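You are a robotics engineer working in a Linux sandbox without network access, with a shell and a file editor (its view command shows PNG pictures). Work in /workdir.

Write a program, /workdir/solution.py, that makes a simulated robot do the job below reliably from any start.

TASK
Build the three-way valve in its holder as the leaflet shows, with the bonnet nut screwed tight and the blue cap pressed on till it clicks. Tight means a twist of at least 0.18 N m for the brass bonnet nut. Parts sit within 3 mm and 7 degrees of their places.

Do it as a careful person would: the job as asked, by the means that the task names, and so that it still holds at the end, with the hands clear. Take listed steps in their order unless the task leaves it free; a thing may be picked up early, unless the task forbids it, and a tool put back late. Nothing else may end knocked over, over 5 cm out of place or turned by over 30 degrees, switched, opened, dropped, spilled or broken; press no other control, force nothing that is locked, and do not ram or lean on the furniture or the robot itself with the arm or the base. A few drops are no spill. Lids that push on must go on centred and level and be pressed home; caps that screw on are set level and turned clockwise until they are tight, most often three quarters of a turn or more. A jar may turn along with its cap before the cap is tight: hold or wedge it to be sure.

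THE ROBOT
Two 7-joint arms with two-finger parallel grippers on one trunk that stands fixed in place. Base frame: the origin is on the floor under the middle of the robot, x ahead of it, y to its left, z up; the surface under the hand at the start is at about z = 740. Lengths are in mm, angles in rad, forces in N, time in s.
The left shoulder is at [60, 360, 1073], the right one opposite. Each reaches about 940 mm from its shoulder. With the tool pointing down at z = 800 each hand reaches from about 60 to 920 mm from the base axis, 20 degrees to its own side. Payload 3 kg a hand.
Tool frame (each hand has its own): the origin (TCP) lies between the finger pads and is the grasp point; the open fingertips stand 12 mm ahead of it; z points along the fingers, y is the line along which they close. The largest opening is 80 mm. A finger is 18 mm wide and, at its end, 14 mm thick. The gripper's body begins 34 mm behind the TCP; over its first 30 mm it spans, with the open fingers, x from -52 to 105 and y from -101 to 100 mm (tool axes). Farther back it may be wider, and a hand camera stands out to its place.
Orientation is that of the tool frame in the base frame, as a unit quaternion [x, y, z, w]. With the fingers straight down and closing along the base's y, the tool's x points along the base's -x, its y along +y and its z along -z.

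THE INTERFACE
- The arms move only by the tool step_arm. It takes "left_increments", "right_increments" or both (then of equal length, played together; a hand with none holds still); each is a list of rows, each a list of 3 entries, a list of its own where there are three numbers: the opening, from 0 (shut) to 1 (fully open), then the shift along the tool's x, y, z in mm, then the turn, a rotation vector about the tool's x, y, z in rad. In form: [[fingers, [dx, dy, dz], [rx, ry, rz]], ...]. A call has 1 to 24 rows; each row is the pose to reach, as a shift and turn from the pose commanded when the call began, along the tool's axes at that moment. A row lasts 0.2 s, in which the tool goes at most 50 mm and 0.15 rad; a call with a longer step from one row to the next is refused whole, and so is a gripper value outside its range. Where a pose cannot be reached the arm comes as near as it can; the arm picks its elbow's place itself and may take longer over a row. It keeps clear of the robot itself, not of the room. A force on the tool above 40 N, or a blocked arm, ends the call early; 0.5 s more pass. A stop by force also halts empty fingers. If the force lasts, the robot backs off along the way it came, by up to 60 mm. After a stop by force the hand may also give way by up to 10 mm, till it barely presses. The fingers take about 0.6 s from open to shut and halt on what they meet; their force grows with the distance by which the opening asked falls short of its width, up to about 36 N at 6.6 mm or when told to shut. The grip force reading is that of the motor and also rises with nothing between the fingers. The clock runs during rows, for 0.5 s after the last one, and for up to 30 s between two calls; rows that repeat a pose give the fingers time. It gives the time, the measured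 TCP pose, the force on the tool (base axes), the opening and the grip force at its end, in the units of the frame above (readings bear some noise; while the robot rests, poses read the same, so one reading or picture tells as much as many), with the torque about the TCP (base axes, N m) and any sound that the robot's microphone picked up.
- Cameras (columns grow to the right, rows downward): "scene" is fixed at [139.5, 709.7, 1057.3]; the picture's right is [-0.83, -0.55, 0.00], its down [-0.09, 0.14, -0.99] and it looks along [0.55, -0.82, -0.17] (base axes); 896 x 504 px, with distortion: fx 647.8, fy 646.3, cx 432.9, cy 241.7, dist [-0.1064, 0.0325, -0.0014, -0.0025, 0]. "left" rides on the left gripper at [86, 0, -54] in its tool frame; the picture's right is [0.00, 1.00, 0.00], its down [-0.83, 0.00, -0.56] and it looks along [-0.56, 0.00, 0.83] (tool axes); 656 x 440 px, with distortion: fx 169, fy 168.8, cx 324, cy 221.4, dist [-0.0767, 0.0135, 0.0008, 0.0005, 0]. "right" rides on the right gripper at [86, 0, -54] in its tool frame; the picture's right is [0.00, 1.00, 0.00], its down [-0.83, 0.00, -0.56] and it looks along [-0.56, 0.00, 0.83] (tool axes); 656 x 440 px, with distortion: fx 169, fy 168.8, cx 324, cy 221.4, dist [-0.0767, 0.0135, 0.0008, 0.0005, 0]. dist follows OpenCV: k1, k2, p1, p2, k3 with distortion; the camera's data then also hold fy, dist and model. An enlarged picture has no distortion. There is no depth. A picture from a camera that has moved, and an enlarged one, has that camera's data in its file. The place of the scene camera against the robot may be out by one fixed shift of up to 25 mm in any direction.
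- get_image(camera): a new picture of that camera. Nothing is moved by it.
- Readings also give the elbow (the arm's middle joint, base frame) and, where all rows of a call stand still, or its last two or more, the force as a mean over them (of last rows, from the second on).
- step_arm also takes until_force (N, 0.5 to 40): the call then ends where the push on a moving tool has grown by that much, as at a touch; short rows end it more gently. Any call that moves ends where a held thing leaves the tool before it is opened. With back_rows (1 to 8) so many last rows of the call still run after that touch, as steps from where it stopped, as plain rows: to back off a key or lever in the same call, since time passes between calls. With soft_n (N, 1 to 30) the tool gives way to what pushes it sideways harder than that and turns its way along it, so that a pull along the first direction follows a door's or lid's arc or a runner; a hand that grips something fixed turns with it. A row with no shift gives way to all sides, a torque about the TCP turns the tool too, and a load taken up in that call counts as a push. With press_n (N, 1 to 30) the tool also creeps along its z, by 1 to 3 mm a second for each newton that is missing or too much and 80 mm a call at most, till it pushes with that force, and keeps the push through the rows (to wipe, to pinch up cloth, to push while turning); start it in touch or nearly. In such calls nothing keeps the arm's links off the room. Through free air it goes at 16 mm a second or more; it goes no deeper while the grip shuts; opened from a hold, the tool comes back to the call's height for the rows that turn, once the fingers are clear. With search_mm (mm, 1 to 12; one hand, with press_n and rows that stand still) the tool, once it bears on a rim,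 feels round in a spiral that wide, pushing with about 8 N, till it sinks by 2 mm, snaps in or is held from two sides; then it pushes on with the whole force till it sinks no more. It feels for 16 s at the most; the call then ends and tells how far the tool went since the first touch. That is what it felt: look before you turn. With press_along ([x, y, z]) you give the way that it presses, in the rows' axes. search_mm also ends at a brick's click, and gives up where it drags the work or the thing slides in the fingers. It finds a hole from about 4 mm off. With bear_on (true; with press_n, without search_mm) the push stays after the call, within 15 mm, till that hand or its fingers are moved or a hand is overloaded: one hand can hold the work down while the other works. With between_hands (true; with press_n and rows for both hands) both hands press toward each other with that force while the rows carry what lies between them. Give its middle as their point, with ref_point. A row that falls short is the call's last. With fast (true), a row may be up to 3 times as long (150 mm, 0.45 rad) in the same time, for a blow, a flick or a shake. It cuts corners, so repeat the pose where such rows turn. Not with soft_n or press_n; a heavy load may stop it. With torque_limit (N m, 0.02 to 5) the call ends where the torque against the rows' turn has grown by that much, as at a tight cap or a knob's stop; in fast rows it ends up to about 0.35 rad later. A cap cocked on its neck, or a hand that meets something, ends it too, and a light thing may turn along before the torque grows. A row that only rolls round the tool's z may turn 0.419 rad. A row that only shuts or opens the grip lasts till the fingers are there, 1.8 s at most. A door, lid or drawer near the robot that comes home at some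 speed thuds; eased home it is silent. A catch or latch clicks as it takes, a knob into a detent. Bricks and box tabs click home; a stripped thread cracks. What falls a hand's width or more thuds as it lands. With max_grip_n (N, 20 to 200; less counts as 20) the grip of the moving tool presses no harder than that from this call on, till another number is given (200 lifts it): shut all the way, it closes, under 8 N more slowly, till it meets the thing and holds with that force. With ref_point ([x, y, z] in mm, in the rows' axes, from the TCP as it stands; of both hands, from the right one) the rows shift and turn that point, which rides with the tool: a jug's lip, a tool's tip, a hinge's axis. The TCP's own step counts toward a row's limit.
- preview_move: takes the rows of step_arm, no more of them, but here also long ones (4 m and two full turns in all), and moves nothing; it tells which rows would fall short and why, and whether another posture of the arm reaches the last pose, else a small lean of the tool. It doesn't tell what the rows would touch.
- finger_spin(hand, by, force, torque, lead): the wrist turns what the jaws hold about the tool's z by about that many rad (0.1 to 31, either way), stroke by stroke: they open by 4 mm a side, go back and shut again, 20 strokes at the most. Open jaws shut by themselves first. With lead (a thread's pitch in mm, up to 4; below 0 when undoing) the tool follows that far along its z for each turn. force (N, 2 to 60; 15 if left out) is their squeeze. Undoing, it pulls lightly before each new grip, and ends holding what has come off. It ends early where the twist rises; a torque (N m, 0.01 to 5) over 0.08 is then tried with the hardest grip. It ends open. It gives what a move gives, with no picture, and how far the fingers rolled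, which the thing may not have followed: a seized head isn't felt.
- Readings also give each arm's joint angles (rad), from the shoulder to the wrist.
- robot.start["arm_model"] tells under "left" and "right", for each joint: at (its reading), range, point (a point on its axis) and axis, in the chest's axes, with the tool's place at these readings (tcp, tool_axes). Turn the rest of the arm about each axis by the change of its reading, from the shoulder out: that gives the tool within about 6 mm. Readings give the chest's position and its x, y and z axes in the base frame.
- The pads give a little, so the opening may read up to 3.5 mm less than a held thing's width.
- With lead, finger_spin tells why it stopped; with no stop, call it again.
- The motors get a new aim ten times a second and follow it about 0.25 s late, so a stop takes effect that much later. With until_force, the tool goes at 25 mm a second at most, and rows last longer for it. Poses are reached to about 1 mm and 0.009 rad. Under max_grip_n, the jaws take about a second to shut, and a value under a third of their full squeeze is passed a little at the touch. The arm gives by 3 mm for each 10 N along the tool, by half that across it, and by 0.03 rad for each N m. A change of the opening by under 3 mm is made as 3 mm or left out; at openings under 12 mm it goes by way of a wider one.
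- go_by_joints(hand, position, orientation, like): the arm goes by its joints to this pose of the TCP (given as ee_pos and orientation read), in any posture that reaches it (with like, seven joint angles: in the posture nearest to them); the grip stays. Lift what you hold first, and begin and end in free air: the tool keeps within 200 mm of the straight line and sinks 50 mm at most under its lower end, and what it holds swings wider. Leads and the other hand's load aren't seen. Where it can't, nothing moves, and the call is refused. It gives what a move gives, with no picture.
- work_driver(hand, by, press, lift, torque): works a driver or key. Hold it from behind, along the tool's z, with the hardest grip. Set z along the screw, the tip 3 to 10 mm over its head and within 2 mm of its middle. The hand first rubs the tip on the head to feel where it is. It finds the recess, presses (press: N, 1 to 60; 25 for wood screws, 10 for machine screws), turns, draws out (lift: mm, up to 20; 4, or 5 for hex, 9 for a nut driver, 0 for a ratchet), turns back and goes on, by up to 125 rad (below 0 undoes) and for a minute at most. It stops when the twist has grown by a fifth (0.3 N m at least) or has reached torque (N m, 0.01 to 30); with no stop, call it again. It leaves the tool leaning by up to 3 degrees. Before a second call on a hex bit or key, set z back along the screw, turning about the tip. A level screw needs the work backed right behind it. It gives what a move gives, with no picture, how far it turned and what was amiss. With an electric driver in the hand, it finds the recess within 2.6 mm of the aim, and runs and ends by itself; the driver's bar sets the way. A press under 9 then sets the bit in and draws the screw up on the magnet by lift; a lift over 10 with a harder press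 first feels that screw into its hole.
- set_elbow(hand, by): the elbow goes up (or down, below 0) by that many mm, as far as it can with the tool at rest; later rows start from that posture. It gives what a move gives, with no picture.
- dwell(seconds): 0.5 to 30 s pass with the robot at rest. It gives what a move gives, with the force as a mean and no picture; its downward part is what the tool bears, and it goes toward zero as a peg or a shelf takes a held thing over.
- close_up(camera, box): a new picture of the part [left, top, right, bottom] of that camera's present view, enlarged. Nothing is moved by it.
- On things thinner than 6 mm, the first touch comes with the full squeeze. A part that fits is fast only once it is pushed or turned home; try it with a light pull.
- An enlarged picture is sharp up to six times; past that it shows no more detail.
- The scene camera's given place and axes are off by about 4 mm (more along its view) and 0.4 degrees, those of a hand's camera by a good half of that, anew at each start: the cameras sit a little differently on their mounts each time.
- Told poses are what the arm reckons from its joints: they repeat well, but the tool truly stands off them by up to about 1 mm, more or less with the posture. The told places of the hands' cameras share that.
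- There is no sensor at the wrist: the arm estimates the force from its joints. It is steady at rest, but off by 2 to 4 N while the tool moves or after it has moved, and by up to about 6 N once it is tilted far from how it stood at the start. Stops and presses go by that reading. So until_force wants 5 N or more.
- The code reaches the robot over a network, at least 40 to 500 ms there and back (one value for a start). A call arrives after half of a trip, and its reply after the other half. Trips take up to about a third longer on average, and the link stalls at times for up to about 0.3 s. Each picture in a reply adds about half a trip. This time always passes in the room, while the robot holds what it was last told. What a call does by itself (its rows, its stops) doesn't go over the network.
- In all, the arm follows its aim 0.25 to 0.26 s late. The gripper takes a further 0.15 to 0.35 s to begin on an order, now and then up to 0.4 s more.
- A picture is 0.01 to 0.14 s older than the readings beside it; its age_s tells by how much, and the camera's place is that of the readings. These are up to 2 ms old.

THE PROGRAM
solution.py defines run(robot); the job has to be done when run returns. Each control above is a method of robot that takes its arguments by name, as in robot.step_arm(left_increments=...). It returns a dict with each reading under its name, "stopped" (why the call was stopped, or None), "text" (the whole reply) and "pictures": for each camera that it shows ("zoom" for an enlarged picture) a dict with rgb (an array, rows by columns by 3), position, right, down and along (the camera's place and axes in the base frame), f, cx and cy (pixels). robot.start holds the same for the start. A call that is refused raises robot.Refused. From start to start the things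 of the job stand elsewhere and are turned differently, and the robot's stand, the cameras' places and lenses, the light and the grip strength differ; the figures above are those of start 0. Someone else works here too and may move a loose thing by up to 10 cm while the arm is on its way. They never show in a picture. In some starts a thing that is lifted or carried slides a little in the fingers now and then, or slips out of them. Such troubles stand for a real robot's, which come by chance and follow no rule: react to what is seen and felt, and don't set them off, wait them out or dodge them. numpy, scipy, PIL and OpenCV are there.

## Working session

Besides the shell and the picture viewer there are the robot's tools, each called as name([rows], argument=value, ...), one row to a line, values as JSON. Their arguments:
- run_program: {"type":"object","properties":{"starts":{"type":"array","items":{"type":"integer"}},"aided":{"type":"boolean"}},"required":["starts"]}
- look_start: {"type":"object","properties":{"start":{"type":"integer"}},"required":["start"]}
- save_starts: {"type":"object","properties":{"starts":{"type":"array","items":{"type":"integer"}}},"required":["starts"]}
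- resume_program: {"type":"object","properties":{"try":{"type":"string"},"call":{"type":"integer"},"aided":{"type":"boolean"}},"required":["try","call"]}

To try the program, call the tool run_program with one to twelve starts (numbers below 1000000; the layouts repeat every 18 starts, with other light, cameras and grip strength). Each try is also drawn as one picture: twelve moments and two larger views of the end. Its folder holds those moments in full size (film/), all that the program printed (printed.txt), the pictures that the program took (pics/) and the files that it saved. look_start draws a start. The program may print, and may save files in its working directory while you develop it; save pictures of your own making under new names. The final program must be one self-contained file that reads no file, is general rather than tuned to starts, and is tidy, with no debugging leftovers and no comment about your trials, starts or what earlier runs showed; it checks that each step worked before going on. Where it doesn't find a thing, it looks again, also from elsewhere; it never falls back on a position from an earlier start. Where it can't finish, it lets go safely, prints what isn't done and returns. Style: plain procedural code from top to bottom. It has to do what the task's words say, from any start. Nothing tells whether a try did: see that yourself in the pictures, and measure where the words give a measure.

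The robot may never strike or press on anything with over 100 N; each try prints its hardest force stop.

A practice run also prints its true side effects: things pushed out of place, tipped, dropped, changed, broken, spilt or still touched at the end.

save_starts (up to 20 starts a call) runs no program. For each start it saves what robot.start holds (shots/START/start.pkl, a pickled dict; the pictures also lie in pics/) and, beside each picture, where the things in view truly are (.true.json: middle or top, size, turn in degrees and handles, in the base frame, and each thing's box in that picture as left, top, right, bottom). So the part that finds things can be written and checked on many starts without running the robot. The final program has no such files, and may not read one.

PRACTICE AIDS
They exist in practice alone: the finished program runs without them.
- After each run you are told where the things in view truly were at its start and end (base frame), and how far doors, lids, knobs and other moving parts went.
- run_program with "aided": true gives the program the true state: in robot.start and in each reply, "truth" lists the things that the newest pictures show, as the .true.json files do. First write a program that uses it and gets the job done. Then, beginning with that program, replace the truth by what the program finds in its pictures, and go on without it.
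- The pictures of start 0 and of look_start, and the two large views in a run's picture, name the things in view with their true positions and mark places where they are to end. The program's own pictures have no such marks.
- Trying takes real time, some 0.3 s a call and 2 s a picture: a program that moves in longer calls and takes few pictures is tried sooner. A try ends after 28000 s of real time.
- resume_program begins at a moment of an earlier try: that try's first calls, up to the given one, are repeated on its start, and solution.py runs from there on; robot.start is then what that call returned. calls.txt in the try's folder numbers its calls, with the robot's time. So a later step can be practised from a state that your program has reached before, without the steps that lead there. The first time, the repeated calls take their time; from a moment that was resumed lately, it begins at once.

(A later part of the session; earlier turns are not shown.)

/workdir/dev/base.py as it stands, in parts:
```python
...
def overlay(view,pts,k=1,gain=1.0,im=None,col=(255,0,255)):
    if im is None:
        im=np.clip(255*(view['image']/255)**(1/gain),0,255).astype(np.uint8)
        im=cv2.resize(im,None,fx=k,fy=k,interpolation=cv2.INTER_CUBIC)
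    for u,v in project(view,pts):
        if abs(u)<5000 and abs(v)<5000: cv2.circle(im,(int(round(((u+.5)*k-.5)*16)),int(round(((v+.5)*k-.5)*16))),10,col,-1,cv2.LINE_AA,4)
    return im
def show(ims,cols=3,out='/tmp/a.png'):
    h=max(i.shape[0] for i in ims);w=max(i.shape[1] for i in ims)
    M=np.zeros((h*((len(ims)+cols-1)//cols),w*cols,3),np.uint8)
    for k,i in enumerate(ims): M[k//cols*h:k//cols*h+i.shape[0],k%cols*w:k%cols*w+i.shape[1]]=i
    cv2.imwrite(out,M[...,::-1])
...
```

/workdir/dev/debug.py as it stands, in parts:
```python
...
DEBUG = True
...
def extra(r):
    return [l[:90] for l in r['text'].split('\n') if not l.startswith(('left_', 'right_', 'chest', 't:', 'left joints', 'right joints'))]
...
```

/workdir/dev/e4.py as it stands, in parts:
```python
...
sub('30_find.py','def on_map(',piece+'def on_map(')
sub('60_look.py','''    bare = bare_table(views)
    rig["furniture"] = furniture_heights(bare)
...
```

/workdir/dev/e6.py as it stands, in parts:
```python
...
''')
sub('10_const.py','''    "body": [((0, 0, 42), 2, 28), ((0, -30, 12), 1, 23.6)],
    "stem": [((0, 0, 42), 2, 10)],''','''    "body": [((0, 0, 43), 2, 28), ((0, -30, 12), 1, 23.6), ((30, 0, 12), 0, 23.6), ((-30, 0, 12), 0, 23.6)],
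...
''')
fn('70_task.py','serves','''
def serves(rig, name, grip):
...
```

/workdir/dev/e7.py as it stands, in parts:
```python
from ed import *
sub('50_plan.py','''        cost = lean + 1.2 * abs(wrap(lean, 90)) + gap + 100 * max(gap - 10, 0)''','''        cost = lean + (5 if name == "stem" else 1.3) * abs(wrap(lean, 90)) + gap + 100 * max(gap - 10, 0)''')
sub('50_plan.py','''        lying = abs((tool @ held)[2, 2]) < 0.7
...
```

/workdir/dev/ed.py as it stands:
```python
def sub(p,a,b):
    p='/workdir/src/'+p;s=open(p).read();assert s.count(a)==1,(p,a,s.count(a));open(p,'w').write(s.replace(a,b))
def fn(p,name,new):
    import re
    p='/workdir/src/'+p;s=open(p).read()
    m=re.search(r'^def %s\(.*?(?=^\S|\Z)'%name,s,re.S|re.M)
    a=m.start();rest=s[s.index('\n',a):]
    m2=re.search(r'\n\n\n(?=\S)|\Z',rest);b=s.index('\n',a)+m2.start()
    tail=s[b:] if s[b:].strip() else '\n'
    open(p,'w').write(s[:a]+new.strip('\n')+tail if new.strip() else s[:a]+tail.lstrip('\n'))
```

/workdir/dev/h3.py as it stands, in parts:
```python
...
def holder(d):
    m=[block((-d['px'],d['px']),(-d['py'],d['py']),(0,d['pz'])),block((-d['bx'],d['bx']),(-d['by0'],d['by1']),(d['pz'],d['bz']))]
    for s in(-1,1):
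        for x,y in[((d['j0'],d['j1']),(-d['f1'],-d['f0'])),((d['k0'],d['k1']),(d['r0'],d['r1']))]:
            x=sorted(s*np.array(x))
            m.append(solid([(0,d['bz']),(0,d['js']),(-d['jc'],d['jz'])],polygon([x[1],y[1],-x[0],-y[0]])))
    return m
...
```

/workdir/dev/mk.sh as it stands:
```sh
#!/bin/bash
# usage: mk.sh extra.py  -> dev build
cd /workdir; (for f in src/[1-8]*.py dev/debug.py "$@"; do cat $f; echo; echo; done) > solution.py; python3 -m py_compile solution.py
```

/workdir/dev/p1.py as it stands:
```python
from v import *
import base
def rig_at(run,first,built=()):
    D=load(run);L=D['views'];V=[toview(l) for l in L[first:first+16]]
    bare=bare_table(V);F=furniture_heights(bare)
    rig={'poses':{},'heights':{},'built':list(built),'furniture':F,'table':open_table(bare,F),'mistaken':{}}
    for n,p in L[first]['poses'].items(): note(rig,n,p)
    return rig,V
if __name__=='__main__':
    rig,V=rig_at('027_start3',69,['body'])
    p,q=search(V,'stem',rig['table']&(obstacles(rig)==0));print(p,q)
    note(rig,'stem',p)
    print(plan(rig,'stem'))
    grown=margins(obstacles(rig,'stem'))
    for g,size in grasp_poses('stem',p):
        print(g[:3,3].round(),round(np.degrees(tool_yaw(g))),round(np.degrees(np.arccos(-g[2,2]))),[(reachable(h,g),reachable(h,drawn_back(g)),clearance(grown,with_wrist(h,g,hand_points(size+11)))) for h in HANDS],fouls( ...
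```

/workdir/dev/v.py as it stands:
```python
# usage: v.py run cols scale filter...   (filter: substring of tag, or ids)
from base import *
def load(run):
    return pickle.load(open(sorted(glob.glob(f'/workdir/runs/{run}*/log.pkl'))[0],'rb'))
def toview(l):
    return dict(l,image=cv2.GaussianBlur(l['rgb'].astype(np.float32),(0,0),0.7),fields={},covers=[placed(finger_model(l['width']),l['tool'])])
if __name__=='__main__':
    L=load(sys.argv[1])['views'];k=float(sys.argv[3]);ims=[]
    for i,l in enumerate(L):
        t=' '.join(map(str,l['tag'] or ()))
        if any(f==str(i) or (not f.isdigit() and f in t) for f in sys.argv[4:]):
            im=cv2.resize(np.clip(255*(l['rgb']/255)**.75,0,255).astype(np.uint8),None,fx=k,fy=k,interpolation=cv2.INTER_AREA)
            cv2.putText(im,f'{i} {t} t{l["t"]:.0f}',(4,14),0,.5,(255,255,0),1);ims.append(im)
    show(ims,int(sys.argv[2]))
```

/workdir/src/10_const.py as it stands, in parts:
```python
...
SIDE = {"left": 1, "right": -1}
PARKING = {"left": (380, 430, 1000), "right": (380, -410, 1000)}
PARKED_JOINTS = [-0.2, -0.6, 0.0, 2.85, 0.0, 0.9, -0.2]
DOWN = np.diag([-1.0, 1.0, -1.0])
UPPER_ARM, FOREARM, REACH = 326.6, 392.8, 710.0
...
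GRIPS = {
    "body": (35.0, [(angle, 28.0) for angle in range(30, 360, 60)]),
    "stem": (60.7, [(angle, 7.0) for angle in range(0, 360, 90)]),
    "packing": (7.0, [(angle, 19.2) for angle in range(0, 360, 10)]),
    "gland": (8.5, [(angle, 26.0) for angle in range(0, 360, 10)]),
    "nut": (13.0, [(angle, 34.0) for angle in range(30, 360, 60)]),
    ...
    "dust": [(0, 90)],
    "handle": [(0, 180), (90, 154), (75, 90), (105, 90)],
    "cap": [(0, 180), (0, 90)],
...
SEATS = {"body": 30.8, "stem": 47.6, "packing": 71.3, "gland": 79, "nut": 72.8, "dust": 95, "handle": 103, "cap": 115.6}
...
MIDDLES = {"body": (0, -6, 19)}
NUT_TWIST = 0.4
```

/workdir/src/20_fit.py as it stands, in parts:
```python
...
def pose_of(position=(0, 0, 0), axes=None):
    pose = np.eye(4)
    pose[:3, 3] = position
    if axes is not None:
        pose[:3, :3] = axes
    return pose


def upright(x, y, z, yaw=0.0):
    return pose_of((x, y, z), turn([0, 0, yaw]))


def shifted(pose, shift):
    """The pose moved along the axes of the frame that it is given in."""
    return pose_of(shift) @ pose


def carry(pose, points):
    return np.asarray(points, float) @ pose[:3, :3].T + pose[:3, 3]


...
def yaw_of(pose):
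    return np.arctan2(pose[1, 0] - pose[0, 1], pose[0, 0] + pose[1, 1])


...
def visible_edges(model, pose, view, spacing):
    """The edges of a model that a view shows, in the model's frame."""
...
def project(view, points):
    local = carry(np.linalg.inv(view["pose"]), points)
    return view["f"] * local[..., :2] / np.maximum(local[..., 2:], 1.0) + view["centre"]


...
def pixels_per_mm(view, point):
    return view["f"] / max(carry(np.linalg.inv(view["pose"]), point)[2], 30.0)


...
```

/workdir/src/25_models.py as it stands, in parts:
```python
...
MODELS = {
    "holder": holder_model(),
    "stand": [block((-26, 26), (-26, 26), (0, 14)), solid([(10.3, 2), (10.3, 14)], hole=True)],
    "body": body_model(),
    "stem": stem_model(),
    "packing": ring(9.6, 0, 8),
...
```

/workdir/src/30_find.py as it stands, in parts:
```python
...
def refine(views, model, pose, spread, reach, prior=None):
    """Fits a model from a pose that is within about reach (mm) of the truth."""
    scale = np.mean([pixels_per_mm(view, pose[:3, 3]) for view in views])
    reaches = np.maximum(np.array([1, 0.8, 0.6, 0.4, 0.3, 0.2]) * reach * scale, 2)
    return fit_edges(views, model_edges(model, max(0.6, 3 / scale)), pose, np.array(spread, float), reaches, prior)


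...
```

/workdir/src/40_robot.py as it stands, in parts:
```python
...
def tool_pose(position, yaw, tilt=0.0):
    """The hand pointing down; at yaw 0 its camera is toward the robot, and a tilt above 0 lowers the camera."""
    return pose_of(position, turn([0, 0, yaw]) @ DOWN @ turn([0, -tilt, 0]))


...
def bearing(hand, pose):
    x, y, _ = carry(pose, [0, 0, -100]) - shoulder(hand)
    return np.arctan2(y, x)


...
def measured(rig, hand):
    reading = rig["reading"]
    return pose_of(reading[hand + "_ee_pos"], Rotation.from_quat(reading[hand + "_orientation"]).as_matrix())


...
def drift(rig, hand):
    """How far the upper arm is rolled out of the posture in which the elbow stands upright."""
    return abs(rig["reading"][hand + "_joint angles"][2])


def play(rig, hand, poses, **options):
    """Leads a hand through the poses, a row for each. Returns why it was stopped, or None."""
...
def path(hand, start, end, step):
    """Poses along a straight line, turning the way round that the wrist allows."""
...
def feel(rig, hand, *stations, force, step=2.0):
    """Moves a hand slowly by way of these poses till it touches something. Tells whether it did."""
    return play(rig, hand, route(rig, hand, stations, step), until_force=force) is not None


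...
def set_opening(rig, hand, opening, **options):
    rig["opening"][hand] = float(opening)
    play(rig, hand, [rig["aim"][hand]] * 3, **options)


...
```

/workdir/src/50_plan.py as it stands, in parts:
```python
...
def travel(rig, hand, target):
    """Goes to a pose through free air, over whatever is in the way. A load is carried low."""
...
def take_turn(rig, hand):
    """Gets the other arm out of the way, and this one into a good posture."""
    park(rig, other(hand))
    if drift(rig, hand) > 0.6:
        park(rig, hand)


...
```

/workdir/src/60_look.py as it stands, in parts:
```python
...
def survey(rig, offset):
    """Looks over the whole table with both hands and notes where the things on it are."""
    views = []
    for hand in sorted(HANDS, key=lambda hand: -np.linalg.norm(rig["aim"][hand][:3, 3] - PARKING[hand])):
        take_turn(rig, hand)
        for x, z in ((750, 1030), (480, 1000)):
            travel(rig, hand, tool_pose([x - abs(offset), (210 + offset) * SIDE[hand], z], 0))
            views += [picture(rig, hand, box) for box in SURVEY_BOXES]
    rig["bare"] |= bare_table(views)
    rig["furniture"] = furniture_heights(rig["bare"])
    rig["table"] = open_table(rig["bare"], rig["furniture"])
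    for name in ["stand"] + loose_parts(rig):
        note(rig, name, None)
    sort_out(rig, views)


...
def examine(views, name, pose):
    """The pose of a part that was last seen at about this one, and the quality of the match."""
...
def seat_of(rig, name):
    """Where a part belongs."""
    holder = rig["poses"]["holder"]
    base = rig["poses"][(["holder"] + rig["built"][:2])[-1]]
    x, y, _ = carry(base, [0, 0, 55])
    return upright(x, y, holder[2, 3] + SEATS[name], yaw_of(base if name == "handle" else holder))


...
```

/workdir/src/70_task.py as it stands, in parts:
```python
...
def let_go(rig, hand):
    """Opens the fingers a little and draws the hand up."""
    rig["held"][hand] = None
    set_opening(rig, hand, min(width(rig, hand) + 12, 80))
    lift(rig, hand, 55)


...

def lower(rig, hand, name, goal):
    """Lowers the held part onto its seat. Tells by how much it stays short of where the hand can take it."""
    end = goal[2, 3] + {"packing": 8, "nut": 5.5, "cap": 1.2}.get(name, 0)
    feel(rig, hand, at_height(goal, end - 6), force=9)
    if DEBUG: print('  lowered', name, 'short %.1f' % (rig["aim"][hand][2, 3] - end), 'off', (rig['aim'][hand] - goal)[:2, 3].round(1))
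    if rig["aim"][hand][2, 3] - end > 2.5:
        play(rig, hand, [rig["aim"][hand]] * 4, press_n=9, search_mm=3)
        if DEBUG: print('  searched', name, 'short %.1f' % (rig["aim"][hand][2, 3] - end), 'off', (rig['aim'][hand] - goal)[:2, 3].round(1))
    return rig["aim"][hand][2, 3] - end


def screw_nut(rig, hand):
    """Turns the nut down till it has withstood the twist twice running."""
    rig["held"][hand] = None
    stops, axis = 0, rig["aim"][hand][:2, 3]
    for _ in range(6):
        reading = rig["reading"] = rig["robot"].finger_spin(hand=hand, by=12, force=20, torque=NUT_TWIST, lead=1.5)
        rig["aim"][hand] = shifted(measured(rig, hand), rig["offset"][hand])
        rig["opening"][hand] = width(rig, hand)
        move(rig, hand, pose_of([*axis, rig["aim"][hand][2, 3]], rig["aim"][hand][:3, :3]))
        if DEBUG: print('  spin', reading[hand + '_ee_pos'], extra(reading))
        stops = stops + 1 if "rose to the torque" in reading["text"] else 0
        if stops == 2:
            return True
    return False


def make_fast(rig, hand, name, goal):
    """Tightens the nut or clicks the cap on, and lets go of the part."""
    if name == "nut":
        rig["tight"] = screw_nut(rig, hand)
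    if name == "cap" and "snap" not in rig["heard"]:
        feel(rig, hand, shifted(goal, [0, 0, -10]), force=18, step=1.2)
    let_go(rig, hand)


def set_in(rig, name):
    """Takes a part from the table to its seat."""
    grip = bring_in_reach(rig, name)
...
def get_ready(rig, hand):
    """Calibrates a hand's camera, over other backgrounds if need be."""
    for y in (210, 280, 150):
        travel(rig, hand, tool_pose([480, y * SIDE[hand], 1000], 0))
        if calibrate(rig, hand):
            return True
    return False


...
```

```bash
cd /workdir; for d in runs/030_* runs/023_* runs/020_*; do echo == $d; grep -E "held nut|lowered nut|searched nut|spin" $d/printed.txt | cut -c1-170; done; grep -n -i spin runs/030_start31/calls.txt | cut -c1-300
```

```text
== runs/030_start30
  held nut [-0.3 -0.  20.9] same [-0.9  0.1 20.9] 0.68 slid [-0.8  0.1 20.9] [ 0.   0.8 -0.5] 0.75
  lowered nut short 3.0 off [0.8 0.2]
  searched nut short 0.1 off [ 5.  -0.5]
  spin [551.2, 18.6, 836.9] ['fingers rolled: 12.008', 'strokes: 6']
  spin [551.2, 19.5, 835.8] ['fingers rolled: 6.894', 'strokes: 5', 'stopped: the twist at the wrist rose to the torque asked for']
  spin [552.8, 21.1, 837.3] ['fingers rolled: 0.035', 'strokes: 2', 'stopped: the twist at the wrist rose to the torque asked for']
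== runs/030_start31
  held nut [-0.2 -0.  21.2] same [-0.2 -0.  21.2] 0.8 slid [-0.1 -0.1 21.1] [-0.   0.7  0. ] 0.82
  lowered nut short 3.6 off [ 0.9 -0.8]
  searched nut short -0.5 off [ 4.5 -1. ]
  spin [600.3, -30.2, 835.6] ['fingers rolled: 12.008', 'strokes: 5']
  spin [600.3, -30.2, 836.0] ['fingers rolled: 6.842', 'strokes: 4', 'stopped: the twist at the wrist rose to the torque asked for']
  spin [599.4, -30.7, 843.5] ['fingers rolled: 3.875', 'strokes: 6', 'stopped: it turns too hard, or the strokes slip, at about 0.39 N m']
  spin [598.3, -30.0, 847.2] ['fingers rolled: 6.754', 'strokes: 4', 'stopped: the grip shut on nothing']
  spin [600.6, -29.6, 849.2] ['fingers rolled: 12.008', 'strokes: 5']
  spin [600.9, -30.7, 849.2] ['fingers rolled: 3.735', 'strokes: 4', 'stopped: it turns too hard, or the strokes slip, at about 0.17 N m']
  lowered nut short -6.0 off [0. 0.]
  spin [600.1, -31.8, 833.3] ['fingers rolled: 0.035', 'strokes: 2', 'stopped: the twist at the wrist rose to the torque asked for']
  spin [599.5, -30.8, 833.8] ['fingers rolled: 0.017', 'strokes: 2', 'stopped: the twist at the wrist rose to the torque asked for']
== runs/030_start32
  held nut [-0.3  0.  20.7] same [-0.2  0.  20.8] 0.66 slid [-0.4  0.  20.9] [0.1 0.7 0.2] 0.81
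  lowered nut short 0.7 off [ 0.2 -0.1]
  spin [649.1, -31.5, 838.3] ['fingers rolled: 12.008', 'strokes: 6']
  spin [648.7, -29.9, 839.2] ['fingers rolled: 7.243', 'strokes: 5', 'stopped: the twist at the wrist rose to the torque asked for']
  spin [650.6, -29.0, 839.6] ['fingers rolled: 0.017', 'strokes: 2', 'stopped: the twist at the wrist rose to the torque asked for']
== runs/030_start33
  held nut [ 0.6  0.  21.2] same [ 0.5 -0.  21.2] 0.79 slid [ 0.8 -0.1 21. ] [ 0.   0.4 -0. ] 0.77
  lowered nut short 3.9 off [ 0.5 -0.3]
  searched nut short -0.2 off [0.3 2.5]
  spin [699.4, 21.2, 837.9] ['fingers rolled: 12.008', 'strokes: 5']
  spin [700.3, 20.2, 838.5] ['fingers rolled: 7.016', 'strokes: 5', 'stopped: the twist at the wrist rose to the torque asked for']
  spin [700.3, 20.0, 838.4] ['fingers rolled: 0.017', 'strokes: 2', 'stopped: the twist at the wrist rose to the torque asked for']
== runs/030_start34
  held nut [ 0.1 -0.  21. ] same [-0.2 -0.1 20.9] 0.79 slid [-0.1 -0.1 20.9] [-0.   0.5  0.1] 0.78
  lowered nut short 3.9 off [0.5 0.2]
  searched nut short 0.4 off [-1.3 -1.4]
  spin [700.7, -30.8, 835.9] ['fingers rolled: 12.008', 'strokes: 5']
  spin [700.0, -30.5, 835.3] ['fingers rolled: 7.243', 'strokes: 5', 'stopped: the twist at the wrist rose to the torque asked for']
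  spin [700.2, -32.2, 835.3] ['fingers rolled: 0.017', 'strokes: 2', 'stopped: the twist at the wrist rose to the torque asked for']
== runs/030_start35
  held nut [-0.2 -0.  21.3] same [-0.4  0.  21.3] 0.77 slid [-0.2  0.  21.2] [0.  0.5 0. ] 0.76
  lowered nut short 4.1 off [ 0.5 -0.2]
  searched nut short 0.6 off [-1.1  1.7]
  spin [648.7, -78.9, 840.0] ['fingers rolled: 12.008', 'strokes: 5']
  spin [649.6, -78.0, 839.1] ['fingers rolled: 7.156', 'strokes: 5', 'stopped: the twist at the wrist rose to the torque asked for']
  spin [649.5, -77.9, 838.8] ['fingers rolled: 0.017', 'strokes: 2', 'stopped: the twist at the wrist rose to the torque asked for']
== runs/023_start19
  held nut [-0.1 -0.  21.3] same [-0.4 -0.1 21.4] 0.61 slid [-0.6 -0.1 21.8] [-0.1  0.7 -0.1] 0.78
  lowered nut short 5.1 off [ 0.5 -0.1]
  searched nut short 1.1 off [0.5 0.8]
  spin [699.5, 19.4, 837.7] ['fingers rolled: 12.008', 'strokes: 6']
  spin [699.7, 17.7, 837.8] ['fingers rolled: 7.069', 'strokes: 5', 'stopped: the twist at the wrist rose to the torque asked for']
  spin [699.3, 20.5, 838.2] ['fingers rolled: 0.017', 'strokes: 2', 'stopped: the twist at the wrist rose to the torque asked for']
== runs/023_start20
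  held nut [-0.2 -0.  21. ] same [-0.5 -0.1 21. ] 0.76 slid [ 0.  -0.1 20.6] [-0.   0.7 -0. ] 0.8
  lowered nut short 3.4 off [ 0.6 -0.8]
  searched nut short 0.2 off [-0.3 -0.7]
  spin [548.6, -78.9, 836.3] ['fingers rolled: 12.008', 'strokes: 5']
  spin [548.8, -78.9, 836.0] ['fingers rolled: 6.318', 'strokes: 4', 'stopped: the twist at the wrist rose to the torque asked for']
  spin [549.9, -79.9, 836.2] ['fingers rolled: 0.035', 'strokes: 2', 'stopped: the twist at the wrist rose to the torque asked for']
== runs/023_start21
  held nut [ 6.  -0.  19.7] same [ 6.3 -0.1 19.7] 0.81 slid [10.7 -0.1 22.6] [-0. 18. -0.] 0.42
  held nut [ 0.1 -0.  20.5] same [ 0.3 -0.1 20.6] 0.76 slid [-0.  -0.1 20.8] [-0.1  0.5 -0. ] 0.82
  lowered nut short 4.1 off [ 0.8 -0.1]
  searched nut short 0.5 off [2.4 1.1]
  spin [651.3, -130.0, 834.5] ['fingers rolled: 12.008', 'strokes: 5']
  spin [650.3, -129.9, 834.2] ['fingers rolled: 6.912', 'strokes: 5', 'stopped: the twist at the wrist rose to the torque asked for']
  spin [653.0, -130.1, 834.4] ['fingers rolled: 0.017', 'strokes: 2', 'stopped: the twist at the wrist rose to the torque asked for']
== runs/023_start22
  held nut [ 0.2  0.  20.4] same [-0.2  0.  20.4] 0.75 slid [-0.1  0.  20.4] [0.  0.9 0. ] 0.76
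  lowered nut short 3.0 off [ 0.4 -0.6]
  searched nut short 0.1 off [ 1.2 -1.1]
  spin [650.4, 19.0, 835.9] ['fingers rolled: 12.008', 'strokes: 6']
  spin [649.8, 19.1, 835.0] ['fingers rolled: 7.103', 'strokes: 5', 'stopped: the twist at the wrist rose to the torque asked for']
  spin [650.2, 19.0, 835.3] ['fingers rolled: 0.017', 'strokes: 2', 'stopped: the twist at the wrist rose to the torque asked for']
== runs/023_start23
  held nut [ 0.5  0.1 20.7] same [ 0.5  0.1 20.7] 0.77 slid [ 0.4  0.1 20.8] [ 0.  -0.3  0. ] 0.8
  lowered nut short 3.6 off [ 0.7 -0.2]
  searched nut short 0.4 off [1.4 1.1]
  spin [650.2, -129.8, 835.1] ['fingers rolled: 12.008', 'strokes: 5']
  spin [649.7, -131.0, 834.2] ['fingers rolled: 6.912', 'strokes: 5', 'stopped: the twist at the wrist rose to the torque asked for']
  spin [651.0, -130.0, 835.0] ['fingers rolled: 0.017', 'strokes: 2', 'stopped: the twist at the wrist rose to the torque asked for']
== runs/023_start24
  held nut [ 0.5  0.  21.2] same [ 0.2 -0.  21.2] 0.77 slid [ 0.5 -0.  21. ] [0.  0.6 0.1] 0.8
  lowered nut short 6.3 off [0.8 0.8]
  searched nut short 2.8 off [-0.3 -3. ]
  spin [548.5, -82.3, 840.3] ['fingers rolled: 12.008', 'strokes: 5']
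  spin [550.1, -81.5, 839.7] ['fingers rolled: 7.138', 'strokes: 5', 'stopped: the twist at the wrist rose to the torque asked for']
  spin [550.3, -81.4, 839.7] ['fingers rolled: 0.017', 'strokes: 2', 'stopped: the twist at the wrist rose to the torque asked for']
== runs/020_start0
  held nut [ 0.1  0.1 21. ] same [ 0.1  0.1 21. ] 0.75 slid [ 0.4  0.1 20.9] [ 0.   0.8 -0.1] 0.79
  lowered nut short -0.3 off [ 0.7 -0.1]
  spin [649.6, -80.0, 837.2] ['fingers rolled: 12.008', 'strokes: 6']
  spin [649.8, -80.1, 837.5] ['fingers rolled: 6.894', 'strokes: 5', 'stopped: the twist at the wrist rose to the torque asked for']
  spin [650.6, -78.1, 838.4] ['fingers rolled: 0.017', 'strokes: 2', 'stopped: the twist at the wrist rose to the torque asked for']
== runs/020_start9
  held nut [-0.1  0.  21.2] same [-0.5 -0.  21.3] 0.79 slid [-0.6 -0.  21.4] [0.1 0.9 0.1] 0.8
  lowered nut short -0.1 off [-0.4 -0.4]
  spin [649.6, -79.5, 836.8] ['fingers rolled: 12.008', 'strokes: 5']
  spin [649.5, -80.0, 834.8] ['fingers rolled: 7.051', 'strokes: 5', 'stopped: the twist at the wrist rose to the torque asked for']
  spin [649.5, -80.5, 834.5] ['fingers rolled: 0.017', 'strokes: 2', 'stopped: the twist at the wrist rose to the torque asked for']
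163:163 418.9 s finger_spin
165:165 458.3 s finger_spin
167:167 510.4 s finger_spin
169:169 573.4 s finger_spin
171:171 614.9 s finger_spin
173:173 650.8 s finger_spin
187:187 690.4 s finger_spin
189:189 704.8 s finger_spin
```

```bash
cd /workdir; grep -B4 -A4 "Mishap" runs/030_start30/printed.txt | cut -c1-170;  grep -B6 -A3 "Mishap: the handle can" runs/030_start31/printed.txt | cut -c1-170; cd dev; python3 - <<'E'
from p1 import *
L=load('030_start31')['views'];ims=[]
ids=[i for i,l in enumerate(L) if l['tag']==('handle','table') and l['tool'][2,3]<980];print(ids,[round(L[i]['t']) for i in ids])
for k in (2,4,8):
    W=[toview(L[i]) for i in ids[k:k+2]]
    q,qq=examine(W,'handle',L[ids[k]]['poses']['handle']);print(qq,q)
    for w in W: ims.append(overlay(w,carry(q,visible_edges(MODELS['handle'],q,w,1.5)[0]),0.8,1.3))
show(ims,2)
E
```

```text
  valve [549.1  19.3 739.3] yaw -90.2 lean 0.0 0.67
  on valve gland [-0.1 -0.6  0.4] yaw 0.0 lean 0.2 [0.75]
  rests [(0.02, 90), (0.01, 180), (0.01, 0)]
t382 nut right direct tilt 0 yaw 33 table [ 365.2 -104.1  740. ] yaw 20.1 lean 0.0 0.01
Mishap: the nut can't be seen or got at where it was thought to be.
  rests [(0.94, 0), (0.73, 180), (0.47, 94)]
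t443 nut right direct tilt 0 yaw 32 table [ 438.8 -108.4  740.9] yaw 1.7 lean 0.0 0.94
  valve [549.   20.2 739.5] yaw -90.1 lean 0.0 0.69
  built stem [ 0.4 -1.1 47.6] yaw 0.2 lean 0.2 0.62
    handle (90, 154) [ 469.67 -138.52] [ 469.5 -138.8  755.3] 0.5
    handle (75, 90) [ 469.67 -138.52] [ 467.4 -143.6  751.1] 0.65
    handle (105, 90) [ 469.67 -138.52] [ 467.2 -143.1  751.3] 0.63
survey handle [ 467.4 -143.6  751.1] yaw 154.5 lean 88.7 0.65
  rests [(0.61, 90), (0.6, 149), (0.57, 90), (0.56, 180)]
t843 handle left FETCH tilt 34 yaw -100 table [ 467.2 -142.2  751.3] yaw 153.6 lean 89.8 0.61
Mishap: the handle can't be seen or got at where it was thought to be.
  J5 left [-2.449, 0.846, 2.307, 2.855, -0.712, 1.012, 0.321] [385.4, 383.3, 986.9]
  J5 left [-2.498, 0.913, 2.278, 2.798, -0.724, 1.157, 0.37] [378.1, 428.7, 1003.6]
  posture left [-2.498, 0.913, 2.278, 2.798, -0.724, 1.157, 0.37]
[77, 78, 96, 97, 114, 115, 118, 119, 138, 139, 142, 143] [776, 779, 840, 843, 918, 921, 965, 968, 1037, 1039, 1087, 1089]
0.6102895286973176 [[  -0.948   -0.231    0.221  467.159]
 [   0.215    0.049    0.975 -142.209]
 [  -0.236    0.972    0.004  751.265]
 [   0.       0.       0.       1.   ]]
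0.5997113839973102 [[  -0.944   -0.246    0.22   467.261]
 [   0.214    0.051    0.976 -141.977]
 [  -0.252    0.968    0.004  751.302]
 [   0.       0.       0.       1.   ]]
0.8985637342908438 [[  0.347  -0.088  -0.934 539.929]
 [ -0.903   0.238  -0.358 -78.709]
 [  0.254   0.967   0.003 751.571]
 [  0.      0.      0.      1.   ]]
```

View /tmp/a.png

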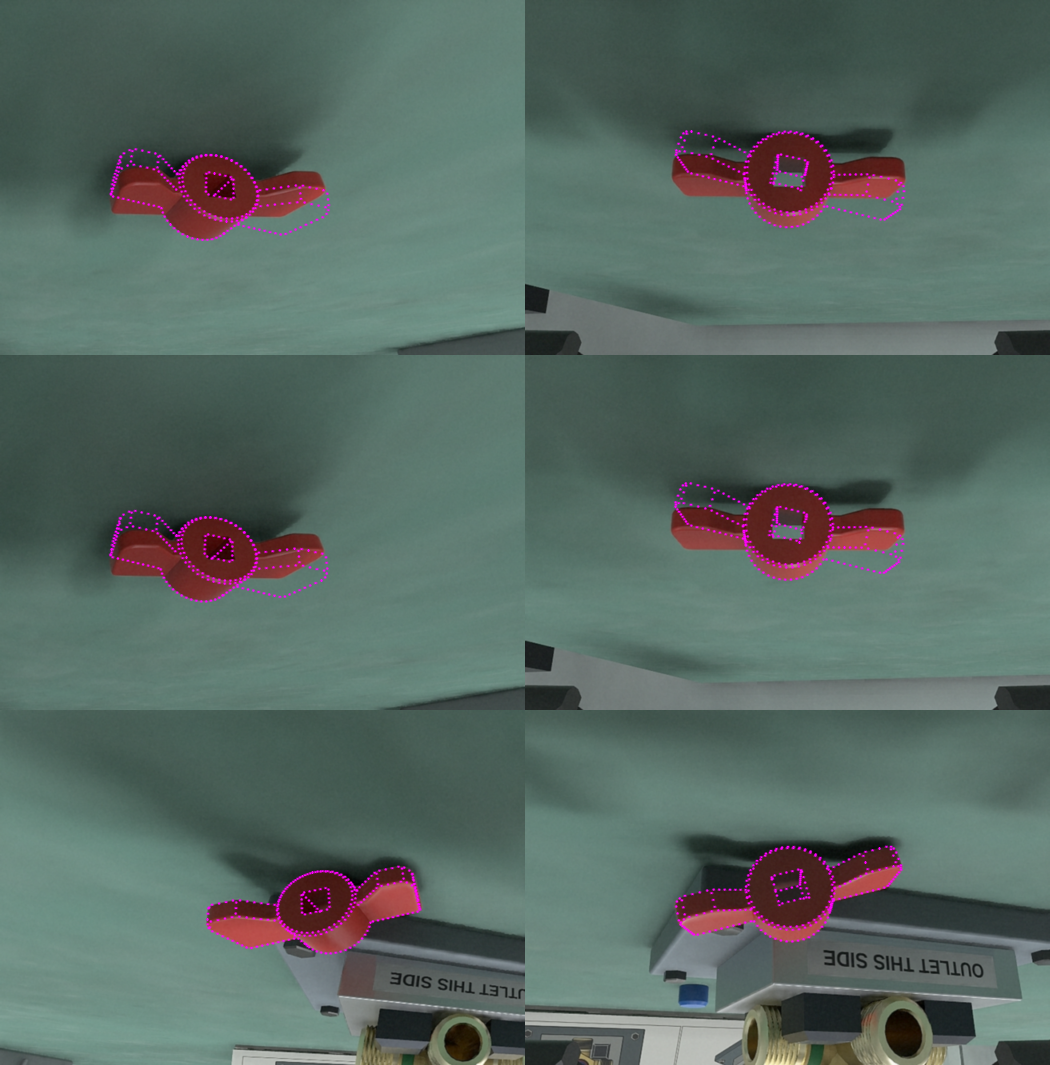

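```bash
cd /workdir/dev; cat > u3.py <<'E'
from p1 import *
ims=[]
for s in sys.argv[1:]:
    L=load(s)['views']
    for tag in (('packing','valve'),('nut','valve'),('dust','valve'),('handle','valve')):
        ids=[i for i,l in enumerate(L) if l['tag']==tag][-2:]
        W=[toview(L[i]) for i in ids];P=L[ids[1]+1]['poses'];p=P['stem']
        sq=MODELS['stem'][1:]
        cur=np.degrees(yaw_of(np.linalg.inv(P['holder'])@p))
        angs=np.arange(-16,17,2);sc=[]
        for a in angs:
            q,sh=refine(W,sq,p@upright(0,0,0,np.radians(a-cur)),[.5,.5,.3,0,0,0],0.8);sc.append(sh)
        q,sh=refine(W,sq,p@upright(0,0,0,np.radians(angs[np.argmax(sc)]-cur)),[.5,.5,.3,0,0,.3],0.8)
        print(s[-2:],tag,'ppm %.1f'%pixels_per_mm(W[1],carry(p,[0,0,60])),'cur %.1f'%cur,'best',angs[np.argmax(sc)],'fit %.1f'%np.degrees(yaw_of(np.linalg.inv(P['holder'])@q)),np.round(sc,2))
    for w in W:
        u=project(w,carry(p,[0,0,60])).astype(int);im=overlay(w,carry(q,visible_edges(sq,q,w,1.2)[0]),3,1.2);im=np.pad(im,((200,200),(200,200),(0,0)));ims.append(im[u[1]*3:u[1]*3+400,u[0]*3:u[0]*3+400])
show(ims,4)
E
python3 u3.py 030_start31 030_start35 030_start30 030_start33
```

```text
31 ('packing', 'valve') ppm 3.2 cur -0.8 best -2 fit -1.2 [0.64 0.63 0.64 0.64 0.68 0.69 0.72 0.73 0.72 0.72 0.7  0.68 0.66 0.65 0.64 0.62 0.62]
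31 ('nut', 'valve') ppm 3.2 cur -0.4 best 2 fit 1.5 [0.58 0.6  0.57 0.56 0.57 0.58 0.61 0.62 0.63 0.64 0.64 0.63 0.6  0.59 0.58 0.59 0.57]
31 ('dust', 'valve') ppm 3.2 cur -0.4 best -6 fit -9.2 [0.53 0.55 0.59 0.6  0.61 0.62 0.57 0.54 0.53 0.52 0.55 0.53 0.54 0.52 0.52 0.51 0.5 ]
31 ('handle', 'valve') ppm 3.3 cur -0.8 best -8 fit -7.9 [0.49 0.51 0.54 0.55 0.55 0.53 0.51 0.48 0.46 0.47 0.47 0.47 0.46 0.46 0.45 0.46 0.45]
35 ('packing', 'valve') ppm 3.2 cur -0.1 best 8 fit 9.3 [0.54 0.55 0.59 0.57 0.6  0.6  0.6  0.61 0.6  0.6  0.6  0.6  0.61 0.6  0.58 0.59 0.57]
35 ('nut', 'valve') ppm 3.2 cur -0.6 best 0 fit -1.7 [0.43 0.44 0.43 0.45 0.47 0.48 0.5  0.49 0.5  0.48 0.44 0.44 0.42 0.42 0.42 0.42 0.4 ]
35 ('dust', 'valve') ppm 3.2 cur -1.0 best -4 fit -2.9 [0.57 0.58 0.58 0.62 0.61 0.63 0.65 0.61 0.58 0.58 0.55 0.54 0.52 0.55 0.57 0.55 0.52]
35 ('handle', 'valve') ppm 3.2 cur -1.8 best -2 fit -4.4 [0.46 0.48 0.49 0.5  0.52 0.56 0.57 0.58 0.54 0.53 0.51 0.47 0.47 0.42 0.42 0.43 0.41]
30 ('packing', 'valve') ppm 3.3 cur 0.4 best -2 fit -1.4 [0.58 0.59 0.57 0.57 0.61 0.63 0.65 0.65 0.64 0.64 0.64 0.62 0.6  0.58 0.56 0.55 0.54]
30 ('nut', 'valve') ppm 3.2 cur 0.2 best 2 fit 1.1 [0.47 0.48 0.49 0.51 0.52 0.53 0.55 0.56 0.57 0.59 0.57 0.56 0.54 0.5  0.5  0.5  0.47]
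30 ('dust', 'valve') ppm 3.2 cur 0.2 best 6 fit 7.5 [0.36 0.36 0.4  0.38 0.39 0.38 0.39 0.38 0.41 0.41 0.43 0.43 0.42 0.4  0.39 0.41 0.38]
30 ('handle', 'valve') ppm 3.3 cur 0.4 best 6 fit -0.9 [0.43 0.42 0.41 0.4  0.39 0.39 0.4  0.41 0.4  0.42 0.43 0.44 0.42 0.43 0.38 0.35 0.37]
33 ('packing', 'valve') ppm 3.2 cur 0.2 best 0 fit -0.1 [0.54 0.55 0.57 0.59 0.61 0.61 0.64 0.64 0.65 0.64 0.63 0.61 0.59 0.59 0.58 0.58 0.56]
33 ('nut', 'valve') ppm 3.2 cur 0.2 best 0 fit 2.4 [0.47 0.48 0.49 0.48 0.5  0.51 0.53 0.53 0.56 0.55 0.55 0.54 0.53 0.5  0.51 0.49 0.46]
33 ('dust', 'valve') ppm 3.2 cur -0.1 best 0 fit -0.5 [0.4  0.42 0.44 0.45 0.45 0.45 0.48 0.5  0.5  0.5  0.47 0.45 0.43 0.42 0.4  0.41 0.41]
33 ('handle', 'valve') ppm 3.2 cur -0.4 best 2 fit 0.3 [0.4  0.43 0.42 0.43 0.45 0.49 0.48 0.49 0.49 0.5  0.46 0.46 0.45 0.43 0.44 0.42 0.44]
```

View /tmp/a.png

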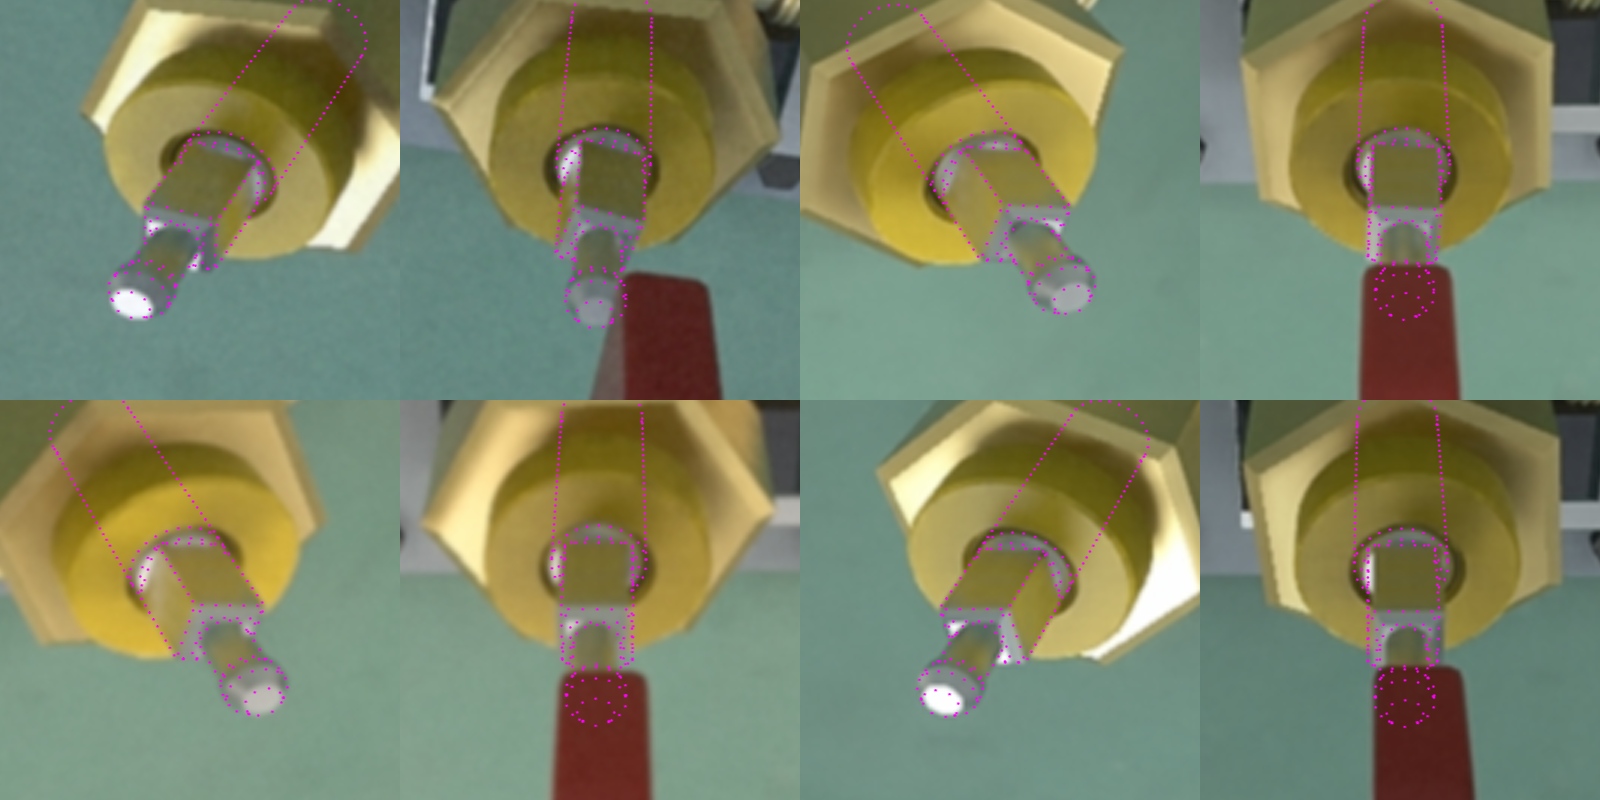

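```bash
cd /workdir && python3 - <<'E'
import sys;sys.path.insert(0,'dev')
from ed import *
sub('10_const.py','(75, 90), (105, 90)]','(75, 90), (90, 90), (105, 90)]')
sub('10_const.py','PARKED_JOINTS = [-0.2, -0.6, 0.0, 2.85, 0.0, 0.9, -0.2]\n','')
sub('10_const.py','NUT_TWIST = 0.4\n','NUT_TWIST = 0.4\nHANDLE_PLAY = np.radians(6)\n')
fn('50_plan.py','park','''
def go_high(rig, hand, position):
    """Takes a hand to a place high over the table and stands its elbow upright, from where it drifts in working."""
    travel(rig, hand, tool_pose(position, 0))
    if drift(rig, hand) > 0.2:
        if DEBUG: print('  posture', hand, position, rig['reading'][hand + '_joint angles'])
        swing = -SIDE[hand] * bearing(hand, rig["aim"][hand])
        like = [swing, (position[0] - 560) / 300, 0, rig["reading"][hand + "_joint angles"][3], 0, 1, swing]
        rig["reading"] = rig["robot"].go_by_joints(hand=hand, position=[float(value) for value in position],
                                                   orientation=[0, 1, 0, 0], like=[float(angle) for angle in like])
        rig["aim"][hand] = shifted(measured(rig, hand), rig["offset"][hand])
        if DEBUG: print('       ->', rig['reading'][hand + '_joint angles'])


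def step_back(rig, hand):
    go_high(rig, hand, (640, 300 * SIDE[hand], 1000))


def park(rig, hand):
    if rig["aim"][hand][2, 3] < 980:
        step_back(rig, hand)
    if np.linalg.norm(rig["aim"][hand][:3, 3] - PARKING[hand]) > 20:
        go_high(rig, hand, PARKING[hand])
    return True
''')
sub('50_plan.py','''    if drift(rig, hand) > 0.6:
        park(rig, hand)''','''    if drift(rig, hand) > 0.6:
        step_back(rig, hand)''')
sub('60_look.py','travel(rig, hand, tool_pose([x - abs(offset), (210 + offset) * SIDE[hand], z], 0))','go_high(rig, hand, (x - abs(offset), (210 + offset) * SIDE[hand], z))')
sub('70_task.py','travel(rig, hand, tool_pose([480, y * SIDE[hand], 1000], 0))','go_high(rig, hand, (480, y * SIDE[hand], 1000))')
sub('60_look.py','''    base = rig["poses"][(["holder"] + rig["built"][:2])[-1]]
    x, y, _ = carry(base, [0, 0, 55])
    return upright(x, y, holder[2, 3] + SEATS[name], yaw_of(base if name == "handle" else holder))''','''    x, y, _ = carry(rig["poses"][(["holder"] + rig["built"][:2])[-1]], [0, 0, 55])
    return upright(x, y, holder[2, 3] + SEATS[name], yaw_of(holder))''')
fn('70_task.py','screw_nut','''
def screw_nut(rig, hand):
    """Turns the nut down till it has withstood the twist twice running."""
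    rig["held"][hand] = None
    stops, place = 0, carry(seat_of(rig, "nut"), [0, 0, GRIPS["nut"][0] + 9.5])
    for _ in range(5):
        reading = rig["reading"] = rig["robot"].finger_spin(hand=hand, by=12, force=20, torque=NUT_TWIST, lead=1.5)
        rig["aim"][hand] = shifted(measured(rig, hand), rig["offset"][hand])
        if DEBUG: print('  spin', reading[hand + '_ee_pos'], reading[hand + '_width'], extra(reading))
        stops = stops + 1 if "rose to the torque" in reading["text"] else 0
        set_opening(rig, hand, 48)
        if stops == 2 or feel(rig, hand, pose_of(place, rig["aim"][hand][:3, :3]), force=12):
            break
    return stops == 2
''')
sub('70_task.py','''def lower(rig''','''def rocking(rig, pose, angle):
    """Poses that turn to both sides about the valve's axis, resting there, and come back."""
    axis = pose_of(seat_of(rig, "handle")[:3, 3])
    shares = [0.5, 1, 1, 1, 0.5, 0, -0.5, -1, -1, -1, -0.5, 0, 0, 0]
    return [axis @ upright(0, 0, 0, share * angle) @ np.linalg.inv(axis) @ pose for share in shares]


def lower(rig''')
sub('70_task.py','''    return rig["aim"][hand][2, 3] - end
''','''    if rig["aim"][hand][2, 3] - end > 2.5 and name == "handle":
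        play(rig, hand, rocking(rig, rig["aim"][hand], 0.28), press_n=7)
        if DEBUG: print('  rocked', name, 'short %.1f' % (rig["aim"][hand][2, 3] - end), 'off', (rig['aim'][hand] - goal)[:2, 3].round(1))
    return rig["aim"][hand][2, 3] - end
''')
fn('70_task.py','make_fast','''
def make_fast(rig, hand, name, goal):
    """Tightens the nut, squares the stem by the handle or clicks the cap on, and lets go of the part."""
    if name == "nut":
        rig["tight"] = screw_nut(rig, hand)
    if name == "handle":
        play(rig, hand, rocking(rig, pose_of(rig["aim"][hand][:3, 3], goal[:3, :3]), HANDLE_PLAY))
    if name == "cap" and "snap" not in rig["heard"]:
        feel(rig, hand, shifted(goal, [0, 0, -10]), force=18, step=1.2)
    let_go(rig, hand)
''')
E
grep -n "def reseat" -A22 src/70_task.py; grep -h "lowered stem\|lowered body\|lowered cap\|lowered packing" runs/030*/printed.txt; grep -B8 -A3 "lowered stem short -6" runs/030_start34/printed.txt | cut -c1-200
```

```text
290:def reseat(rig, name):
291-    """Grips a part that is on the valve but not home, and works it into its seat."""
292-    pose = rig["poses"][name]
293-    grip = choose_grip(rig, name, lambda grip: 0 if serves(rig, name, grip) else np.inf)
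294-    if grip is None:
295-        raise Trouble(f"no hand can get at the {name} on the valve")
296-    hand, grasp = grip["hand"], grip["grasp"]
297-    take_turn(rig, hand)
298-    travel(rig, hand, at_height(grasp, max(valve_top(rig), grasp[2, 3]) + 35))
299-    take(rig, name, grip)
300-    goal = setting_poses(rig, name, rig["held"][hand][1], grasp)[0]
301-    if name in KEYED:
302-        square = turn([0, 0, wrap(yaw_of(rig["poses"]["holder"]) - yaw_of(pose), LOOKS[name][0])])
303-        goal[:3, :3] = square @ grasp[:3, :3]
304-    else:
305-        goal[:3, :3] = grasp[:3, :3]
306-    lower(rig, hand, name, goal)
307-    make_fast(rig, hand, name, goal)
308-
309-
310-def look_at_valve(rig, name, expected=True):
311-    """Notes where a part is on the valve, if it is there."""
312-    holder = rig["poses"]["holder"]
  lowered body short 0.9 off [ 0.8 -0.4]
  lowered stem short -0.1 off [ 0.9 -0.1]
  lowered packing short -1.0 off [0.5 0.9]
  lowered cap short -0.8 off [ 0.8 -0.7]
  lowered body short -0.0 off [ 0.1 -0.4]
  lowered stem short 0.1 off [1.6 0.5]
  lowered packing short -0.9 off [0.5 0.3]
  lowered cap short -2.1 off [0.7 0.9]
  lowered body short 0.5 off [0.5 0.3]
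  lowered stem short -0.9 off [-0.3  0.8]
  lowered packing short 1.4 off [-0.  -0.3]
  lowered cap short -6.0 off [0. 0.]
  lowered body short 0.5 off [ 0.2 -0.2]
  lowered stem short -0.9 off [-0.  -0.3]
  lowered packing short 0.3 off [-0.5  0.1]
  lowered cap short -6.0 off [0. 0.]
  lowered body short -0.0 off [1.1 0.1]
  lowered stem short -6.0 off [0. 0.]
  lowered packing short -1.0 off [0.1 0.1]
  lowered cap short -1.0 off [ 0.5 -0.3]
  lowered body short -0.0 off [0.5 0.7]
  lowered stem short -0.9 off [0.6 0.2]
  lowered packing short -0.1 off [0.2 0.5]
  lowered cap short -0.8 off [0.5 0.6]
  posture left [-0.806, -0.728, 0.621, 2.826, 0.482, 1.0, -0.59]
  rests [(0.83, 0)]
t319 stem left direct tilt 0 yaw 27 table [634.2 227.2 740.2] yaw 27.9 lean 0.0 0.83
  J5 left [-0.178, 0.766, 0.803, 1.658, -0.635, 0.997, -2.018] [660.6, 47.1, 900.9]
  J5 left [-0.18, 0.784, 0.857, 1.6, -0.654, 1.065, -2.278] [663.4, 31.3, 924.1]
  valve [700.2 -30.  739.5] yaw -90.0 lean 0.0 0.75
  built body [-0.4  0.7 30.8] yaw -0.3 lean 0.4 0.69
  held stem [-0.5  0.  68.6] same [-0.6 -0.1 68.6] 0.63 slid [ 1.1 -0.2 66.3] [-0.1  0.  -0.1] 0.67
  lowered stem short -6.0 off [0. 0.]
  posture left [-0.712, -0.695, 0.525, 2.833, 0.4, 0.972, -0.524]
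  valve [700.  -30.5 739.4] yaw -90.0 lean 0.0 0.74
  on valve stem [-0.1  0.5  0.8] yaw -0.5 lean 0.3 [0.78]
```

```bash
cd /workdir && dev/mk.sh
```

```text
(no output)
```

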